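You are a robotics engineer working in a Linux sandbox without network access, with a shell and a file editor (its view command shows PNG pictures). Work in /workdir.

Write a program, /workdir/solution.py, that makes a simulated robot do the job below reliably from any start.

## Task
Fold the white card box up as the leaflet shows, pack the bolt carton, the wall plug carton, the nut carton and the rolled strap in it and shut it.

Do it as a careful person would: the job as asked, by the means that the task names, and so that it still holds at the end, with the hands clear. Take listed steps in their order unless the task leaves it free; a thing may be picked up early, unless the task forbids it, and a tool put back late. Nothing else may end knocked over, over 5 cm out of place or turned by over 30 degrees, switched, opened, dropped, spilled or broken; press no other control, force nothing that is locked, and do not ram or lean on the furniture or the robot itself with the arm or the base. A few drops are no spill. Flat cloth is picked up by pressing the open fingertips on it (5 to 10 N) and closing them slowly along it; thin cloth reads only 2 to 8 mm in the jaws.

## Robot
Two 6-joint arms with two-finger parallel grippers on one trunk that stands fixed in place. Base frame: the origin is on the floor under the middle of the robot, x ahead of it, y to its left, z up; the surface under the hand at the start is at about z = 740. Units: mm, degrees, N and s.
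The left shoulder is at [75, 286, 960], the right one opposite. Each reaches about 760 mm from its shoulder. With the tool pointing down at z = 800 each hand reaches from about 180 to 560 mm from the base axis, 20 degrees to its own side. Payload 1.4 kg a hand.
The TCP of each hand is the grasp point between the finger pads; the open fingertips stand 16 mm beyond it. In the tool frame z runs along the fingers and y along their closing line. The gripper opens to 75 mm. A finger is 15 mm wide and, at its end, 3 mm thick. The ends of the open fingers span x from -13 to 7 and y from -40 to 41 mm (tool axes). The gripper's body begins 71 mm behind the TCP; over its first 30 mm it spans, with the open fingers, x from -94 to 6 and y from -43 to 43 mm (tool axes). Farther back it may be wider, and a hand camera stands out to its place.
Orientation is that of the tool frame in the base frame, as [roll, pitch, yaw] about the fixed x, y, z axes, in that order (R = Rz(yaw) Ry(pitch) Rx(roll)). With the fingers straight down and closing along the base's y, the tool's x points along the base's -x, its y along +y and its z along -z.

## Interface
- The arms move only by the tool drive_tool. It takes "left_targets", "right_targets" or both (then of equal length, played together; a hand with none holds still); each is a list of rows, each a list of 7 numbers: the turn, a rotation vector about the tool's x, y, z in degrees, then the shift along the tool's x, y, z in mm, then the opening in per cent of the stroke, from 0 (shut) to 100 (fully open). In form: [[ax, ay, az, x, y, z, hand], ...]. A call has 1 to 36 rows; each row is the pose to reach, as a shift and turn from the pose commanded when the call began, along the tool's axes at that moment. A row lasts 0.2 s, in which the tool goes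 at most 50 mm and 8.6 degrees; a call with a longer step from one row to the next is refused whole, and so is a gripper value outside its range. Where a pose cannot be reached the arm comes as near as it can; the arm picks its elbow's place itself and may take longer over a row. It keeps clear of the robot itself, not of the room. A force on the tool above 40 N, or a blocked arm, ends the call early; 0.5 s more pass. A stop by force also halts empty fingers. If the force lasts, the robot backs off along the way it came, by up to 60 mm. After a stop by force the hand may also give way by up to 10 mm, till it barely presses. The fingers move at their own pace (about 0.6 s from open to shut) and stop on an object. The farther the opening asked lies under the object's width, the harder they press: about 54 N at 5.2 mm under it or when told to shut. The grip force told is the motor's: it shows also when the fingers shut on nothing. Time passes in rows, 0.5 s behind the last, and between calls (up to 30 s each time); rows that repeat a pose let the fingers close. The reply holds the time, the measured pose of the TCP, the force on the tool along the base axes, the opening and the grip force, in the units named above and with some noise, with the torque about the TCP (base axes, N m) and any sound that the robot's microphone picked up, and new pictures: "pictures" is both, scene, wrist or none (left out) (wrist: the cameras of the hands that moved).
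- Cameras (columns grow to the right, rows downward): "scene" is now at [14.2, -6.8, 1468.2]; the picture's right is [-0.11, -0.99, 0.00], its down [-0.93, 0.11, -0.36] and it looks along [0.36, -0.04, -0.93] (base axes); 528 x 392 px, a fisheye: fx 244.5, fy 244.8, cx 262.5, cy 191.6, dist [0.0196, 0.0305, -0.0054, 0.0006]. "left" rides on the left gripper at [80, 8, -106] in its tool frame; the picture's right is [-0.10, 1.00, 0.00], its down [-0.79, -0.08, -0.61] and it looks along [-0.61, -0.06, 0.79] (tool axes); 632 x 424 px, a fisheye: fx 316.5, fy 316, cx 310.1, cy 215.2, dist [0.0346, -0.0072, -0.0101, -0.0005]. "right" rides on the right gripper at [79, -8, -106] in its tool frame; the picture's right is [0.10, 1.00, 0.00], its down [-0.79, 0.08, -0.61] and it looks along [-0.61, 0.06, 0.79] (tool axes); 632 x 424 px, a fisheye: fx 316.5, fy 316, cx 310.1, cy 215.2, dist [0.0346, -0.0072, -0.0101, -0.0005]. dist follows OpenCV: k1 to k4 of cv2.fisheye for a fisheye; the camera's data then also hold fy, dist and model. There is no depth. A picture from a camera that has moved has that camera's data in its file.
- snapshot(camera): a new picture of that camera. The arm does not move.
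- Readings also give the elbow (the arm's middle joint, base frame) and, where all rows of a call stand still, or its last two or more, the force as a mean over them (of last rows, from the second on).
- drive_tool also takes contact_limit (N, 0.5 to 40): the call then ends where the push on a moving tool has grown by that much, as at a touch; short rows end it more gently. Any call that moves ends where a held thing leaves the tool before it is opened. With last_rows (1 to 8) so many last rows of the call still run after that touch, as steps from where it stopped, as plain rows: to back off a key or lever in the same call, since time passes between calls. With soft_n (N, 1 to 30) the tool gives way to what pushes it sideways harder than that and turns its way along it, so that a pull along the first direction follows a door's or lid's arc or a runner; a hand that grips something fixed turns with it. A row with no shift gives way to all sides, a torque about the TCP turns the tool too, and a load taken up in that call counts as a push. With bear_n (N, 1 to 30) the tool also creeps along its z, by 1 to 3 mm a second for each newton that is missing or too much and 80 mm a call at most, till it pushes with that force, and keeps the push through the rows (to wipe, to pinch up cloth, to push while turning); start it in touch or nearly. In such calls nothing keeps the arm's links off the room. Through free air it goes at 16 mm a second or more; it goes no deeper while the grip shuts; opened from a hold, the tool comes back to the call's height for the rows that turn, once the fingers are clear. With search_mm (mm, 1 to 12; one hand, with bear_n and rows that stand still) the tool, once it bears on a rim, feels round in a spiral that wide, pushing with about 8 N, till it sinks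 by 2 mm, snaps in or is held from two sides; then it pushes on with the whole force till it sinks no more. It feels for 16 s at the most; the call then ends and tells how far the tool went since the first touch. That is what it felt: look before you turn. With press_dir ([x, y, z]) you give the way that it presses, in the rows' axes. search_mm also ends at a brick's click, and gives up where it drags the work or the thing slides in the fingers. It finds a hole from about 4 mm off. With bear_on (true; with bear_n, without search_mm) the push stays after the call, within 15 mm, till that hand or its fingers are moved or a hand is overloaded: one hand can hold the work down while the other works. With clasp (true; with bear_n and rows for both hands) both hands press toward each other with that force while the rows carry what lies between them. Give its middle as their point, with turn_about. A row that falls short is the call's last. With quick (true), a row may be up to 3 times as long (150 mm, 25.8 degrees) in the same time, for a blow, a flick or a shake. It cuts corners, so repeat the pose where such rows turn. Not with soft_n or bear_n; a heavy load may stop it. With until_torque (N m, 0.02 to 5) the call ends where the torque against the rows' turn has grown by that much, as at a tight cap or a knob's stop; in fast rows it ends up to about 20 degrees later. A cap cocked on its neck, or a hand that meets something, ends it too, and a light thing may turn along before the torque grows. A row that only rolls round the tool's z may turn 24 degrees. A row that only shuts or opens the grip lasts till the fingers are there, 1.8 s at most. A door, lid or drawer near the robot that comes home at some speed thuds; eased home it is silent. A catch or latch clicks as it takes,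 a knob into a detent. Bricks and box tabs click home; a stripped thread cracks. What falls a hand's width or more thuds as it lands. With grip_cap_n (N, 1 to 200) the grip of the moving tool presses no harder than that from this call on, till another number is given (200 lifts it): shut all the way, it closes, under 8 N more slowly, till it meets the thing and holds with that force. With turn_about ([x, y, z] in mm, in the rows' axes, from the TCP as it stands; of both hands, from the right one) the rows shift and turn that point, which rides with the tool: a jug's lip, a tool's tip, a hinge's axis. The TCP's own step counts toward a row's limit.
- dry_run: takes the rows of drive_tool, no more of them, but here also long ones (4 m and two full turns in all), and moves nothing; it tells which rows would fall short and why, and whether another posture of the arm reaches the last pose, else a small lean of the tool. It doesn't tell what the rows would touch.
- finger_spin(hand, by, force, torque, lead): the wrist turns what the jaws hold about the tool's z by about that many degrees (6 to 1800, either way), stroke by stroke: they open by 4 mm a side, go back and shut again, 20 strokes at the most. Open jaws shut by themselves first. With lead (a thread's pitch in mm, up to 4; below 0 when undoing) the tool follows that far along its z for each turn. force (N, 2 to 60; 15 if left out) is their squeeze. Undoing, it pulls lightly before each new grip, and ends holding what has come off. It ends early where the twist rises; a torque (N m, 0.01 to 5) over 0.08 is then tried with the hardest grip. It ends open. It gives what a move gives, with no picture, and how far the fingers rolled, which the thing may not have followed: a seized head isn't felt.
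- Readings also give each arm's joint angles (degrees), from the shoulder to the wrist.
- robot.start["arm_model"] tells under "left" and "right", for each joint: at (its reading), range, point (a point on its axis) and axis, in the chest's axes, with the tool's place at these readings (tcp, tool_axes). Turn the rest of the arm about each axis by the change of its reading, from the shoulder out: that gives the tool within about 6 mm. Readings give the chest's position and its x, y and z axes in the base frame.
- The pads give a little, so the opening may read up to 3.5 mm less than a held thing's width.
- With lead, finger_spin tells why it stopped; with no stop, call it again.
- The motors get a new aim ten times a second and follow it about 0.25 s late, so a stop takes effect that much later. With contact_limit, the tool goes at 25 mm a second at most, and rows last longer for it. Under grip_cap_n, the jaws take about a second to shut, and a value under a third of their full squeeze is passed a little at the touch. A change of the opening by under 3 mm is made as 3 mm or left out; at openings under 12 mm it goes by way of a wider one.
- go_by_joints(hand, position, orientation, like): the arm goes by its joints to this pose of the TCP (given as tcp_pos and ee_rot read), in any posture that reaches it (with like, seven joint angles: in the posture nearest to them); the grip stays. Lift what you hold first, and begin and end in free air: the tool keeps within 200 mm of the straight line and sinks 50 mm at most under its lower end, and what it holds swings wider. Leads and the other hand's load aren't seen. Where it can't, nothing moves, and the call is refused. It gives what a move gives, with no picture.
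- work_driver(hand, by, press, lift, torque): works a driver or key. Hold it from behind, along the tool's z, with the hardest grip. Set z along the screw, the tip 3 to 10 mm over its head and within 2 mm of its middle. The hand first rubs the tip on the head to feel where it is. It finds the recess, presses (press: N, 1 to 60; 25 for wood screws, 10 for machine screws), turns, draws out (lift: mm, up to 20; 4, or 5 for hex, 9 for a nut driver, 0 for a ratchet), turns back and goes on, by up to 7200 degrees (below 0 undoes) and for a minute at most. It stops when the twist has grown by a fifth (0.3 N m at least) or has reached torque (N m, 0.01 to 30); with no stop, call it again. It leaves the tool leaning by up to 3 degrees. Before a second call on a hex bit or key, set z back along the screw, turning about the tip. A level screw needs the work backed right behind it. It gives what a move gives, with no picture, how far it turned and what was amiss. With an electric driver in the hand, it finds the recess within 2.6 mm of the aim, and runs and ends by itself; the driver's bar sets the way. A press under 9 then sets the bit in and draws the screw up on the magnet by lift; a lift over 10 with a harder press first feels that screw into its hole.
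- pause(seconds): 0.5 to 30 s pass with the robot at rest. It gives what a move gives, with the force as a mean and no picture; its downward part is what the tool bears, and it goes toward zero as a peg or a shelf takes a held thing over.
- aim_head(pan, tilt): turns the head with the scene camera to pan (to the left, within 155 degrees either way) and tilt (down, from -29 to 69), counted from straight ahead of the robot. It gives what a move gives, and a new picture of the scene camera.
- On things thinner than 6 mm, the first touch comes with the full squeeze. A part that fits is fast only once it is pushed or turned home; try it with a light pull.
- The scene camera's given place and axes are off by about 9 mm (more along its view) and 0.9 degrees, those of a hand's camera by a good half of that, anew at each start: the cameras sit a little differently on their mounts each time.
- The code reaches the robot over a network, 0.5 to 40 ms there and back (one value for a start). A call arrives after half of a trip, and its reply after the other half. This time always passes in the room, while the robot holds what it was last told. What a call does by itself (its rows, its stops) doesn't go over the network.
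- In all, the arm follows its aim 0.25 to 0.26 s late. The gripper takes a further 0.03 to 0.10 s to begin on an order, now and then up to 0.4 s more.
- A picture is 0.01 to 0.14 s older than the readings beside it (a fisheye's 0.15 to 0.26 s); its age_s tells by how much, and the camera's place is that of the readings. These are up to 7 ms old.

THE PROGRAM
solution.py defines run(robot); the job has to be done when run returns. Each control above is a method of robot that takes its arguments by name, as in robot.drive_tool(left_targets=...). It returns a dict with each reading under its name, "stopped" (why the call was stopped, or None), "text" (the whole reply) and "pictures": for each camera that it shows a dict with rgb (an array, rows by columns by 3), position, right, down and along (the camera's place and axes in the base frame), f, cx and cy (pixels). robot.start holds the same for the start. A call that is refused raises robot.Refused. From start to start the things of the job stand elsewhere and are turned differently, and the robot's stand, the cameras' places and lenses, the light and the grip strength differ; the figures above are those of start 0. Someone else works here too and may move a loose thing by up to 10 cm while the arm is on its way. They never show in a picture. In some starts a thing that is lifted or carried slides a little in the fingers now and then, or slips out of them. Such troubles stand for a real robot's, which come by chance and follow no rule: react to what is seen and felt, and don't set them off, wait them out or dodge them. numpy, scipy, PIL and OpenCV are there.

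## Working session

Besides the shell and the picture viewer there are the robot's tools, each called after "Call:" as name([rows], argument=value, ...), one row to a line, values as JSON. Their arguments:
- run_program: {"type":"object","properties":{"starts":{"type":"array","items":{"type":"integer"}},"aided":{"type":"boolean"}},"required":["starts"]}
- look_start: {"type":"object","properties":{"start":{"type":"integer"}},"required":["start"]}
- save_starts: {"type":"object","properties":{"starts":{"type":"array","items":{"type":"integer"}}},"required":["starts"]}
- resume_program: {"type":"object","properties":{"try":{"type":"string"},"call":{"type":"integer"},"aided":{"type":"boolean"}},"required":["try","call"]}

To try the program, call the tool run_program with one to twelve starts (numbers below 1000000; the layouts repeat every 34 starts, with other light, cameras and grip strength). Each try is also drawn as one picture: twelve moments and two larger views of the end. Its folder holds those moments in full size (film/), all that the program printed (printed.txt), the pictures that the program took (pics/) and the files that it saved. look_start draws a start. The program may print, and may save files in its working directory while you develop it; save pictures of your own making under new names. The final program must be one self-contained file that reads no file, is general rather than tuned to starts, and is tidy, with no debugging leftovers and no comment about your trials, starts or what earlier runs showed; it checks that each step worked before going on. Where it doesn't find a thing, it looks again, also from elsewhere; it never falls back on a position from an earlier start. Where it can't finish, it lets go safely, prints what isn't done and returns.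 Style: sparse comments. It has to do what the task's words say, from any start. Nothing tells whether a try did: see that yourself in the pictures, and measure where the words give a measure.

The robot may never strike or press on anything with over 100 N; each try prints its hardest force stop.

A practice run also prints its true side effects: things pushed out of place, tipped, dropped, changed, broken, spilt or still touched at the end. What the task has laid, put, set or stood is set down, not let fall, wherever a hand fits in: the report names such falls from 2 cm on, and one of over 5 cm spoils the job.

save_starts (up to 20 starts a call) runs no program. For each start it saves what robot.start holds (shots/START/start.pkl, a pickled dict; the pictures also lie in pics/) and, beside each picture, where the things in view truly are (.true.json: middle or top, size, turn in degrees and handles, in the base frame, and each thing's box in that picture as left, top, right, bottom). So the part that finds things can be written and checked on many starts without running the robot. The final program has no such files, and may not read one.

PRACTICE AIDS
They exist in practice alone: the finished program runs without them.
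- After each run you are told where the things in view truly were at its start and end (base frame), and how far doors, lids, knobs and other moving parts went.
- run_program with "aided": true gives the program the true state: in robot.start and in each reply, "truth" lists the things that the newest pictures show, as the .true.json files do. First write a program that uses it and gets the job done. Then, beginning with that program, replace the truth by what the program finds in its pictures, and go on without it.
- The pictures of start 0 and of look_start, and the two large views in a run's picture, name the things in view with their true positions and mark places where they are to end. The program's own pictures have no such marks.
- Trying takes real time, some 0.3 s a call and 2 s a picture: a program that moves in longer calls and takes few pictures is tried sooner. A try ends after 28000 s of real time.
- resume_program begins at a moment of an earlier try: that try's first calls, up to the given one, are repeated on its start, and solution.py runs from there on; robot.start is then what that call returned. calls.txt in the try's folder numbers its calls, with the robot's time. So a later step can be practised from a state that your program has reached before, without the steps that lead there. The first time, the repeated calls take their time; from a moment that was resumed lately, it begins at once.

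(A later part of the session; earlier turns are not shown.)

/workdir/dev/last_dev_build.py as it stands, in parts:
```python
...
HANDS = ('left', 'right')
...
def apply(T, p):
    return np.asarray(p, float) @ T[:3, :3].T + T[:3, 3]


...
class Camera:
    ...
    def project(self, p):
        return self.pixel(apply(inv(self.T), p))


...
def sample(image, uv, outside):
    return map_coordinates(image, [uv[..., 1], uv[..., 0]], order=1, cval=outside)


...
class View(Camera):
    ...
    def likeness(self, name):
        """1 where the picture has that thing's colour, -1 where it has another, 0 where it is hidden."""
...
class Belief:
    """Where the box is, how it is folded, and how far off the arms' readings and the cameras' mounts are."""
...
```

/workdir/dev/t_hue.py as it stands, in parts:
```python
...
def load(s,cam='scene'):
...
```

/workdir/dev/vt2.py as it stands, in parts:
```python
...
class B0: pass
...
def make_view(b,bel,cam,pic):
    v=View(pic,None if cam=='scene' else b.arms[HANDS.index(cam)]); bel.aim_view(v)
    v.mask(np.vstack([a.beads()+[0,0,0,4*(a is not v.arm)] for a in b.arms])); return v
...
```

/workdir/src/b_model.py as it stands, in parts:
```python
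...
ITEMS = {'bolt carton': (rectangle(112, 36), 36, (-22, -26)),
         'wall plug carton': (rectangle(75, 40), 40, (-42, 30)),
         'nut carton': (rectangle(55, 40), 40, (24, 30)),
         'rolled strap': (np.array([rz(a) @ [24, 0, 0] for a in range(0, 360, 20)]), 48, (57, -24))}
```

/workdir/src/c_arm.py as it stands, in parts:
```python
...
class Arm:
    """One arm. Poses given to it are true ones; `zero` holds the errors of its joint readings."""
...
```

View /workdir/pics/m.png

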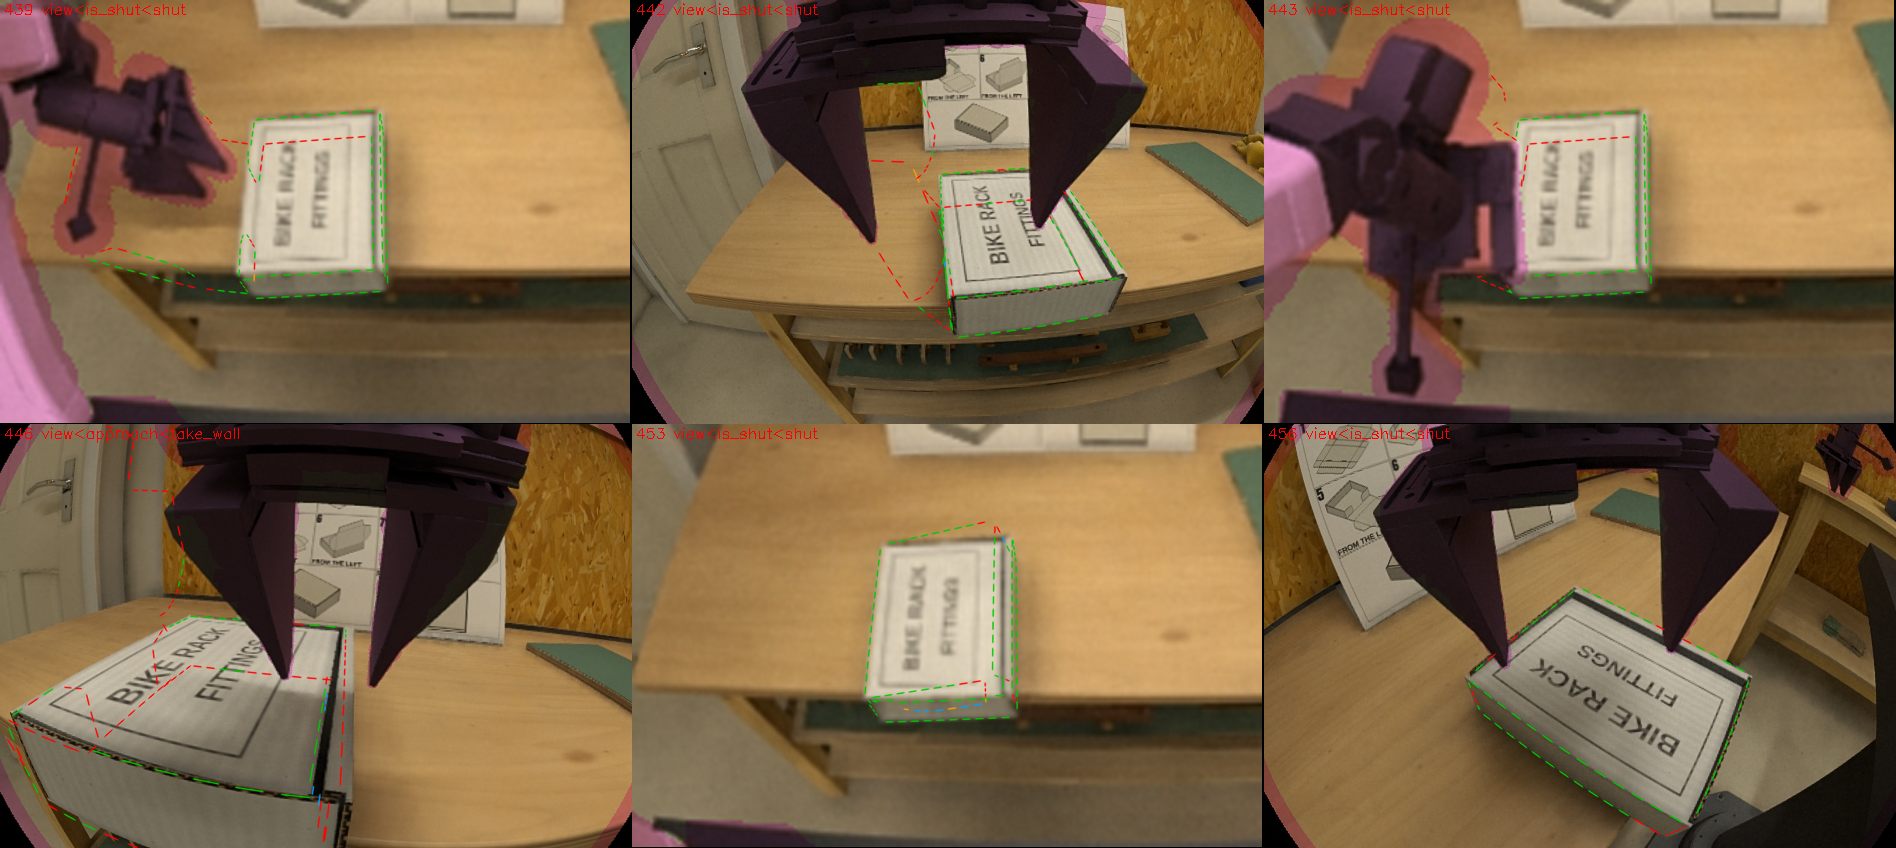

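```bash
cd /workdir; cat > dev/t_open.py <<'E'
exec(open('/workdir/dev/vt2.py').read())
import glob,sys
from multiprocessing import Pool
def one(d):
    out=[]
    try: L,K=pickle.load(open(d+'/log.pkl','rb'))
    except Exception as e: return out
    for k in K:
        if not k['at'].startswith(('is_shut','close<shut')): continue
        for l in L:
            if k['n0']<l['n']<=k['n'] and 'scene' in l['now'].get('pictures',{}):
                s,x,P,arms,tr=k['state'][:5]; b=B0(); b.now=s['now']; b.arms=[Arm(b,h) for h in HANDS]
                for u,w in zip(b.arms,arms): u.__dict__.update(w)
                bel=Belief(); 
                if len(x)!=len(bel.x): continue
                bel.x,bel.P=x,P
                v=make_view(b,bel,'scene',l['now']['pictures']['scene']); v.white=s['white']['scene']
                grid=np.c_[np.mgrid[-90:91:6,-60:61:6].reshape(2,-1).T,np.full(31*21,25)]
                uv=v.project(apply(bel.frame,grid))
                t=k['after'][4]
                out.append((d[14:],l['n'],k['at'][:8],len(k['cams']),round(t.get('back',0)+t.get('lid',0)),[int((sample(v.likeness(n),uv,0)>0).sum()) for n in ITEMS],round(float(sample(v.hidden,uv,1).mean()),2)))
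    return out
R=sum(Pool(6).map(one,sorted(glob.glob('/workdir/runs/1[01][045689]_*')+glob.glob('/workdir/runs/087_*'))),[])
for tag,sel in (('shut, first look',lambda r:r[2]=='is_shut<' and r[3]==1 and r[4]>160),('open, is_shut',lambda r:r[2]=='is_shut<' and r[3]==1 and r[4]<=160),('open, close',lambda r:r[2]=='close<sh')):
    A=np.array([r[5]+[100*r[6]] for r in R if sel(r)])
    print(tag,len(A))
    if len(A): print(np.percentile(A,[0,5,50,95,100],axis=0))
E
python3 dev/t_open.py 2>&1 | tail -30
```

```text
shut, first look 107
[[0. 0. 0. 0. 0.]
 [0. 0. 0. 0. 0.]
 [0. 0. 0. 0. 0.]
 [0. 0. 0. 0. 0.]
 [0. 0. 0. 0. 0.]]
open, is_shut 0
open, close 73
[[ 2.  36.   0.   0.  71. ]
 [ 5.  43.   0.   0.  71. ]
 [12.  50.   3.   1.  74. ]
 [20.  62.4 11.   4.  77. ]
 [23.  66.  18.   5.  78. ]]
```

```bash
cd /workdir && wc -l src/*.py && grep -n "def is_shut" -A45 src/f_steps.py | head -120
```

```text
  147 src/a_base.py
  133 src/b_model.py
  191 src/c_arm.py
  409 src/d_sight.py
  231 src/e_job.py
  955 src/f_steps.py
 2066 total
882:    def is_shut():
883-        if left.busy:
884-            job.back_off(left)
885-        job.park(right)
886-        job.look('scene', stray=3, unknown=[down, sprung])
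887-        if is_tucked():
888-            # Seen from behind, a lid that is ajar stands out against the bench.
889-            job.travel(left, job.at([0, 70, 150], aim(10, -90, 130)), STROKE)
890-            job.look('left', stray=3, unknown=down)
891-        else:
892-            job.travel(left, job.at([-140, 70, 160], aim(18, 0, 180)), STROKE)
893-            job.look('left', 'scene', stray=3, unknown=[down, sprung])
894-            job.park(left)
895-        return pressed and is_tucked() and job.angles['back'] + job.angles['lid'] > 176
896-    if job.angles['back'] < 45 or not is_shut():
897-        job.insist('the lid is not shut', right, close, is_shut)
898-
899-
900-def slide_in(job):
901-    """Pushes the shut box back where it overhangs the bench's edge."""
902-    left = job.left
903-
904-    def overhang():
905-        return job.edge + 102 - job.frame[0, 3]
906-
907-    def push(_):
908-        inward, way = job.along(ACROSS), overhang() + 10
909-        T = touching(unfold(job.frame, job.angles), 'near side', [-120, 0, 0], job.frame[:3, :3] @ aim(20, 0, 90))
910-        job.travel(left, pose(-20 * inward) @ T, 0)
911-        job.belief.reset('box', job.belief['box'] + [*(way * inward[:2]), 0], [6, 4, 3])
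912-        left.move([pose(d * inward) @ T for d in (0, way, way, way - 20)], step=10, still=1)
913-
914-    def check():
915-        job.travel(left, job.at([-60, 70, 150], aim(10, -90, 130)), STROKE)
916-        job.look('left', 'scene', stray=3)
917-        return overhang() < 15
918-    if overhang() >= 15:
919-        job.insist('the box overhangs the bench', left, push, check, 2)
920-
921-
922-STEPS = [(survey, 'finding the things'), (prepare, 'laying the blank ready'), (fold_sides, 'the sides'),
923-         (fold_ears, 'the ears'), (fold_front, 'the front wall'), (fold_back, 'the back wall'),
924-         (fold_wings, "the lid's wings"), (fold_flap, "the lid's flap"), (pack, 'packing'), (shut, 'shutting the lid'),
925-         (slide_in, "sliding the box in from the bench's edge")]
926-
927-
```

```bash
cd /workdir && cat dev/t_open.py | head -60; cat dev/mk.sh
```

```text
exec(open('/workdir/dev/vt2.py').read())
import glob,sys
from multiprocessing import Pool
def one(d):
    out=[]
    try: L,K=pickle.load(open(d+'/log.pkl','rb'))
    except Exception as e: return out
    for k in K:
        if not k['at'].startswith(('is_shut','close<shut')): continue
        for l in L:
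            if k['n0']<l['n']<=k['n'] and 'scene' in l['now'].get('pictures',{}):
                s,x,P,arms,tr=k['state'][:5]; b=B0(); b.now=s['now']; b.arms=[Arm(b,h) for h in HANDS]
                for u,w in zip(b.arms,arms): u.__dict__.update(w)
                bel=Belief(); 
                if len(x)!=len(bel.x): continue
                bel.x,bel.P=x,P
                v=make_view(b,bel,'scene',l['now']['pictures']['scene']); v.white=s['white']['scene']
                grid=np.c_[np.mgrid[-90:91:6,-60:61:6].reshape(2,-1).T,np.full(31*21,25)]
                uv=v.project(apply(bel.frame,grid))
                t=k['after'][4]
                out.append((d[14:],l['n'],k['at'][:8],len(k['cams']),round(t.get('back',0)+t.get('lid',0)),[int((sample(v.likeness(n),uv,0)>0).sum()) for n in ITEMS],round(float(sample(v.hidden,uv,1).mean()),2)))
    return out
R=sum(Pool(6).map(one,sorted(glob.glob('/workdir/runs/1[01][045689]_*')+glob.glob('/workdir/runs/087_*'))),[])
for tag,sel in (('shut, first look',lambda r:r[2]=='is_shut<' and r[3]==1 and r[4]>160),('open, is_shut',lambda r:r[2]=='is_shut<' and r[3]==1 and r[4]<=160),('open, close',lambda r:r[2]=='close<sh')):
    A=np.array([r[5]+[100*r[6]] for r in R if sel(r)])
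    print(tag,len(A))
    if len(A): print(np.percentile(A,[0,5,50,95,100],axis=0))
#!/bin/sh
# mk.sh [until] [run step] : development build
cd /workdir; cat src/?_*.py dev/hooks.py > solution.py
echo "UNTIL = '$1'" >> solution.py
if [ -n "$2" ]; then r=$(basename $(ls -d runs/$2* | head -1)); echo "RESUME = ('$r', '$3')" >> solution.py; python3 -c "
import pickle; print('resume', '$r', pickle.load(open('runs/$r/state.pkl','rb'))['$3'][0])"; else echo "RESUME = None" >> solution.py; fi
echo "WATCH = '$4'" >> solution.py; python3 -c "import solution"
```

```bash
cd /workdir && sed -n 800,897p src/f_steps.py; sed -n 925,960p src/f_steps.py
```

```text
    back, lid = job.angles['back'], job.angles['lid']
    low = max(58, lid + 3)
    plan = [on_lid(job, *state) for state in np.r_[np.linspace((back, lid, 70), (90, min(lid + 10, low), 52), 14),
                                                   np.linspace((90, min(lid + 13, low), 51), (90, low, 43), 8)]]
    job.travel(arm, pose(30 * v) @ plan[0][0], plan[0][1])
    arm.play(plan[:7], point=tip)
    backer.move(stop, force=3.5 * v)
    arm.play(plan[7:], point=tip, still=2)
    backer.move([stop, pose(-45 * v) @ stop], step=15)
    job.belief.reset('back', 89, 0.5)
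    job.belief.reset('lid', low + 1, 0.5)
    if apart(arm.tool, arm.goal)[0] > 16:
        raise Stopped('the lid does not come down')


def tuck_flap(job, arm, holder, push):
    """One finger bends the flap in, the other then takes the lid down until the flap is behind the front wall."""
    R, wide, narrow = aim(46, 84, 174), 48, 31
    tip = lower_tip(R, narrow)

    def at(lid, flap, opening, push=0, down=0):
        p = apply(unfold(np.eye(4), dict(back=90, lid=lid, flap=flap))['flap'], [0, 301, 0])
        return job.at(p, R, lower_tip(R, opening)), opening, job.along(push * unit([0, 76.6, 55] - p) - down * UP)
    job.travel(arm, pose(job.along([0, -45, 10])) @ at(60, 57, wide)[0], wide)
    job.look(arm.h, 'scene', stray=3, loose={'back': 2, 'lid': 5, 'flap': 3})
    lid, flap = job.angles['lid'], job.angles['flap']
    plan = [at(lid, flap + more, wide, force) for more, force in ((0, 0), (6, 3), (16, 4))]
    plan += [at(lid, angle, wide, push) for angle in np.linspace(flap + 28, 98, 3)]
    plan += [at(max(lid, angle), 112, opening, push) for angle, opening in ((61, wide), (62, 40), (63, narrow))]
    plan += [at(max(lid, angle), 112, narrow, push, down) for angle, down in ((68, 1), (74, 2), (80, 3))]
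    arm.move(plan[0][0] @ pose([0, 0, -20]))
    arm.play(plan, point=tip, still=2)
    lag = (arm.goal - arm.tool)[:3, 3]
    caught = max(lag @ job.along(ALONG), -lag[2]) > 6
    if not caught:
        holder.move(pose(-13 * UP) @ holder.goal, force=holder.push - 2 * UP, point=holder.point, still=1)
    arm.move([arm.goal, arm.goal @ pose([0, 0, -75])], point=tip, step=12, still=2)
    if caught:
        raise Stopped('the flap is caught')
    job.belief.reset('back', 87, 2)
    inside, outside = {'lid': (77, 88), 'flap': (90, 92)}, {'lid': (66, 86), 'flap': (30, 55)}
    job.look(arm.h, 'scene', stray=3, unknown=[inside, outside])


def press_lid(job, arm, holder, push):
    """Presses the tucked lid home, and tells by the fingertips' height whether it went all the way."""
    R = job.frame[:3, :3] @ aim(36, 70, 160)
    path = [touching(unfold(job.frame, dict(back=90, lid=lid)), 'lid', [0, 240, 0], R) for lid in (56, 72, 83, 88, 88)]
    if holder.busy:
        arm.move(pose((path[0][2, 3] - arm.goal[2, 3]) * UP) @ arm.goal, 0)
    else:
        job.park(holder)
        job.travel(arm, path[0], 0)
    arm.move(path, force=np.outer([0, 0, 2, 2.5, push], job.along([0, -0.5, -1])), step=14, still=3)
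    home = apply(inv(job.frame) @ arm.tool, TIP)[2] < 60
    if holder.busy:
        holder.move([holder.goal, holder.goal @ pose([0, 0, -60])], point=holder.point)
    arm.lift(90)
    return home


def shut(job):
    left, right = job.arms
    down = {'back': (88, 88), 'lid': (77, 92), 'flap': (87, 87)}
    sprung = {'back': (32, 62), 'lid': (24, 60), 'flap': (15, 59)}
    pressed = False

    def is_tucked():
        return job.angles['flap'] > 72 and job.angles['back'] + job.angles['lid'] > 158

    def close(attempt):
        nonlocal pressed
        pressed = False
        if not is_tucked():
            seize(job)
            steer(job, right, *clear_of_board(job, [PANELS['floor'][3]], max(410, job.edge + 65), 170, 4))
            let_go(job, right)
            job.look('right', 'scene', stray=3, loose={'back': 3, 'lid': 3, 'flap': 3})
            lower_lid(job, left, right)
            tuck_flap(job, right, left, 6 + attempt)
        pressed = is_tucked() and press_lid(job, right, left, 3 + attempt)

    def is_shut():
        if left.busy:
            job.back_off(left)
        job.park(right)
        job.look('scene', stray=3, unknown=[down, sprung])
        if is_tucked():
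            # Seen from behind, a lid that is ajar stands out against the bench.
            job.travel(left, job.at([0, 70, 150], aim(10, -90, 130)), STROKE)
            job.look('left', stray=3, unknown=down)
        else:
            job.travel(left, job.at([-140, 70, 160], aim(18, 0, 180)), STROKE)
            job.look('left', 'scene', stray=3, unknown=[down, sprung])
            job.park(left)
        return pressed and is_tucked() and job.angles['back'] + job.angles['lid'] > 176
    if job.angles['back'] < 45 or not is_shut():
        job.insist('the lid is not shut', right, close, is_shut)
         (slide_in, "sliding the box in from the bench's edge")]


def withdraw(job):
    """Lets go of everything and takes both hands away."""
    for arm in job.arms:
        try:
            if arm is job.right and arm.busy and job.belief['tilt'] > 5:
                steer(job, arm)
            if arm.busy:
                job.back_off(arm)
            job.park(arm)
        except (Failed, job.robot.Refused) as trouble:
            print(f'The {arm.h} arm stays where it is: {trouble}.')
    job.belief.reset('tilt', 0, 0.05)


def run(robot):
    """Each step picks up where things stand, so after a setback it is simply begun again."""
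    job, steps, setbacks = Job(robot), list(STEPS), 0
    while steps:
        try:
            steps[0][0](job)
            del steps[0]
        except (Failed, robot.Refused, np.linalg.LinAlgError) as trouble:
            withdraw(job)
            setbacks += 1
            if setbacks > 5:
                print(f'Stopped: {trouble}. Not done: ' + ', '.join(what for _, what in steps) + '.')
                return
    withdraw(job)
```

```bash
cd /workdir && cat src/e_job.py
```

```text
# The state of the job

PARKED = np.array([-45, 15, 100, 60, 90, 0.0])


def between(q0, q1, step=7):
    return list(np.linspace(q0, q1, int(np.abs(q1 - q0).max() / step) + 2)[1:])


def solid(outline, height):
    return [np.vstack([outline, outline + height * UP])]


def better(fit, bolder):
    return bolder if bolder[0] > fit[0] + 5 else fit


class Job:
    """The robot, and what it knows of the box and the bench."""

    def __init__(self, robot):
        self.robot, self.now = robot, dict(robot.start)
        self.belief = Belief()
        self.arms = self.left, self.right = Arm(self, 'left'), Arm(self, 'right')
        self.white, self.items, self.unpacked = {}, {}, list(ITEMS)
        self.edge = self.board = self.grasp = self.carried = None
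        self.clicks = self.stops = 0
        self.buckle = np.zeros(3)

    def call(self, control, **arguments):
        reply = dict(getattr(self.robot, control)(**arguments))
        self.clicks += str(reply.get('heard')).count('click')
        stops = int(re.match(r'\d+', str(reply.get('stops so far', self.stops)))[0])
        if stops > self.stops:
            self.stops, reply['stopped'] = stops, reply.get('stopped') or 'stopped by force'
        self.now.update(reply)
        return reply

    def wait(self, seconds):
        if self.call('pause', seconds=seconds)['stopped']:
            for arm in self.arms:
                arm.resync()
                arm.adrift = True
            raise Stopped('an arm was stopped by force')

    @property
    def frame(self):
        return self.belief.frame

    @property
    def angles(self):
        return self.belief.angles

    def at(self, p, R, point=TIP):
        """Tool pose from a place and axes in the box's frame."""
        return self.frame @ place(p, R, point)

    def along(self, v):
        return self.frame[:3, :3] @ v

    # Seeing

    def drift(self, arm, q):
        """The slack in an arm's joints is new after a long move."""
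        keep = np.exp(-np.abs(q - arm.seen_at).max() / 30 - 0.05)
        self.belief.loosen(arm.h + ' slack', SLACK * np.sqrt(1 - keep ** 2), keep)
        arm.seen_at = q
        self.trim()

    def trim(self):
        for arm in self.arms:
            arm.set_zero(self.belief[arm.h + ' zero'] + self.belief[arm.h + ' slack'])

    def view(self, camera):
        arm = self.arms[HANDS.index(camera)] if camera in HANDS else None
        view = View(self.call('snapshot', camera=camera)['pictures'][camera], arm)
        if arm:
            self.drift(arm, arm.aimed)
        self.belief.aim_view(view)
        view.mask(np.vstack([a.beads() + [0, 0, 0, 4 * (a is not arm)] for a in self.arms]))
        view.white = self.white.setdefault(camera, view.whitest())
        return view

    def search(self, belief, view, reach, yaws):
        """Sets the box where its outline matches the white in the picture."""
        shape = [apply(T, np.c_[PANELS[name][3], np.full(len(PANELS[name][3]), CARD)])
                 for name, T in unfold(turn(PIVOT, ACROSS, belief['tilt']), belief.angles).items()]
        _, T = view.find('card', shape, belief.footing[:3, 3], reach, 6, yaws, 24)
        belief.reset('box', [*T[:2, 3], yaw_of(T)], [9, 9, 2.5])

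    def fit(self, prior, views, cases):
        """Best fit over the ranges of the unknown angles: support, share of the edges seen, and the belief."""
        best = None
        for case in cases:
            for values in itertools.product(*[np.linspace(a, b, int((b - a + 14) / 15) + 1) for a, b in case.values()]):
                belief = prior.copy()
                for (name, (a, b)), value in zip(case.items(), values):
                    belief.reset(name, value, 6 if b > a else 2)
                trial = *belief.fit(views), belief
                best = trial if best is None or trial[0] > best[0] else best
        return best

    def look(self, *cameras, stray=1.0, unknown={}, loose={}):
        """Takes pictures and brings the belief up to date. `unknown` gives a range for each crease that may
        lie anywhere in it, or a list of such cases; `loose` a spread for those that may have shifted a little."""
        views = [self.view(camera) for camera in cameras]
        cases = unknown if isinstance(unknown, list) else [unknown]
        self.belief.loosen('box', [stray, stray, stray / 2.5])
        for name, spread in loose.items():
            self.belief.loosen(name, spread)
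        support, share, belief = self.fit(self.belief, views, cases)
        was, leeway = self.belief['box'][:2], 25 + 3 * self.belief.spread('box')[0]
        if share < 0.35:
            wider = self.belief.copy()
            for name, spread in {'box': [8, 8, 2], **dict.fromkeys(loose, 8)}.items():
                wider.loosen(name, spread)
            support, share, belief = better((support, share, belief), self.fit(wider, views, cases))
        if share < 0.5 and (self.carried or not any(arm.busy for arm in self.arms)):
            if 'scene' not in cameras:
                views.append(self.view('scene'))
                support, share, belief = self.fit(self.belief, views, cases)
            moved = self.belief.copy()
            for name in cases[0]:
                moved[name] = belief[name]
            self.search(moved, next(v for v in views if not v.arm), 150, moved['box'][2] + np.arange(-48, 49, 6))
            support, share, belief = better((support, share, belief), self.fit(moved, views, cases))
        if share > 0.25 or unknown:
            self.belief = belief
        for view in views:
            self.belief.aim_view(view)
        self.trim()
        if np.linalg.norm(self.belief['box'][:2] - was) > leeway:
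            raise Failed('the box has been moved')

    def spot(self, name, view, at, reach):
        """Looks for an item in a picture, and notes it if it is there."""
        outline, bench = ITEMS[name][0], self.belief['bench']
        yaws = np.arange(0, 180, 9) if len(outline) == 4 else [0]
        cell = 2 if view.arm else 3.5
        at = [*at[:2], min(at[2], bench + BOARD_HEIGHT)]
        score, T = view.find(name, solid(outline, ITEM_HEIGHT), at, reach, cell, yaws, 9)
        if score < 0.5 or T[0, 3] > self.edge + BENCH_DEPTH:
            return False
        grid = np.c_[np.mgrid[-80:81:5, -50:51:5].reshape(2, -1).T, np.zeros(33 * 21)]
        around = view.project(apply(T, grid[np.abs(outline_distance(outline[:, :2], grid[:, :2]) - 14) < 9]))
        board, wood = ((sample(view.likeness(ground), around, 0) > 0).sum() for ground in ('board', 'wood'))
        inside = outline_distance(PANELS['floor'][3], apply(inv(self.frame), T[None, :3, 3])[:, :2])[0] < 0
        z = bench + (CARD if inside else BOARD_HEIGHT * (board > 0.7 * wood))
        if abs(z - T[2, 3]) > 1:
            score, T = view.find(name, solid(outline, ITEM_HEIGHT), [*T[:2, 3], z], 40, cell, yaws, 9)
        self.items[name] = T
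        return True

    # Moving

    def blocks(self):
        """Outline and top of what stands on the bench, and of the leaflet behind it."""
        bench, found = self.belief['bench'], []
        if self.board is not None:
            outline = apply(self.board, BOARD)[:, :2]
            found += [(outline, bench + BOARD_HEIGHT),
                      (rectangle(600, 600)[:, :2] + [self.edge + 300, outline[:, 1].min() - 320], bench + 50)]
            leaflet = rectangle(200, 900)[:, :2] + [self.edge + 462, outline[:, 1].max() + 480]
            found += [(leaflet + [0.36 * z, 0], bench + z + 60) for z in range(0, 300, 60)]
        return found + self.item_blocks()

    def item_blocks(self, but=None):
        return [(apply(T, ITEMS[name][0])[:, :2], T[2, 3] + ITEM_HEIGHT)
                for name, T in self.items.items() if name != but]

    def clearance(self, arm, q, opening, scene):
        balls, (poses, other, blocks) = arm_beads(arm.chain, q, opening), scene
        height = (balls[:, 2] - balls[:, 3]).min() - self.belief['bench']
        return np.array([min(card_gaps(balls, poses).values()), bead_gap(balls, other),
                         min(height, plate_gap(balls)), block_gap(balls, blocks)])

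    def travel(self, arm, T, opening):
        """Takes a hand to a pose through free air, as low as is safe."""
        arm.verify()
        q1 = arm.reach(T)
        self.drift(arm, q1)
        q0, scene = arm.aimed, (unfold(self.frame, self.angles), arm.other.beads(), self.blocks())
        ends = np.minimum(self.clearance(arm, q0, arm.opening, scene), self.clearance(arm, q1, opening, scene))
        need, best = np.minimum(ends - 3, [14, 30, 10, 14]), None
        for height in (0, 45, 80, 120, 170, 230, 290):
            vias = [arm.chain.ik(pose(UP * max(0, self.belief['bench'] + height - apply(G, TIP)[2])) @ G, q)[0]
                    for G, q in ((arm.goal, q0), (T, q1))]
            vias = np.clip(vias, arm.chain.lo + [5, 5, 15, 5, 5, 5], arm.chain.hi - 5)
            legs = between(q0, vias[0], 3), between(*vias), between(vias[1], q1, 3)
            gaps = [arm.opening] * len(legs[0]) + list(np.linspace(arm.opening, opening, len(legs[1])))
            gaps += [opening] * len(legs[2])
            way = sum(legs, [])
            short = min((self.clearance(arm, q, gap, scene) - need).min() for q, gap in zip(way, gaps))
            if best is None or short > best[0]:
                best = short, way, gaps
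            if short >= 0:
                break
        arm.move([arm.chain.fk(q)[0] for q in best[1][:-1]] + [T], best[2], step=45, still=2)
        arm.anchor()
        if apart(arm.goal, T)[0] > 25:
            raise Failed(f'the {arm.h} arm is held up by the robot itself')

    def approach(self, arm, target, opening, *cameras, **sight):
        """Travels to the pose that target() gives and looks from there, again if that shifts the pose."""
        for _ in range(3):
            T = target()
            self.travel(arm, T, opening)
            self.look(arm.h, *cameras, **sight)
            if apart(T, target())[0] < 12:
                return

    def park(self, arm):
        self.travel(arm, arm.chain.fk(PARKED)[0], 36)

    def back_off(self, arm):
        arm.aimed, self.carried = arm.joints, None
        arm.move(arm.goal, arm.gap + 14 if 1 < arm.gap < 60 else None, point=arm.point, still=3)
        arm.move(pose(15 * UP) @ arm.goal @ pose([0, 0, -25]), still=1)

    def insist(self, what, arm, act, check, tries=4):
        """Acts until the check passes."""
        for attempt in range(tries):
            try:
                act(attempt)
            except Stopped:
                self.back_off(arm)
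            if check():
                return
        raise Failed(what)
```

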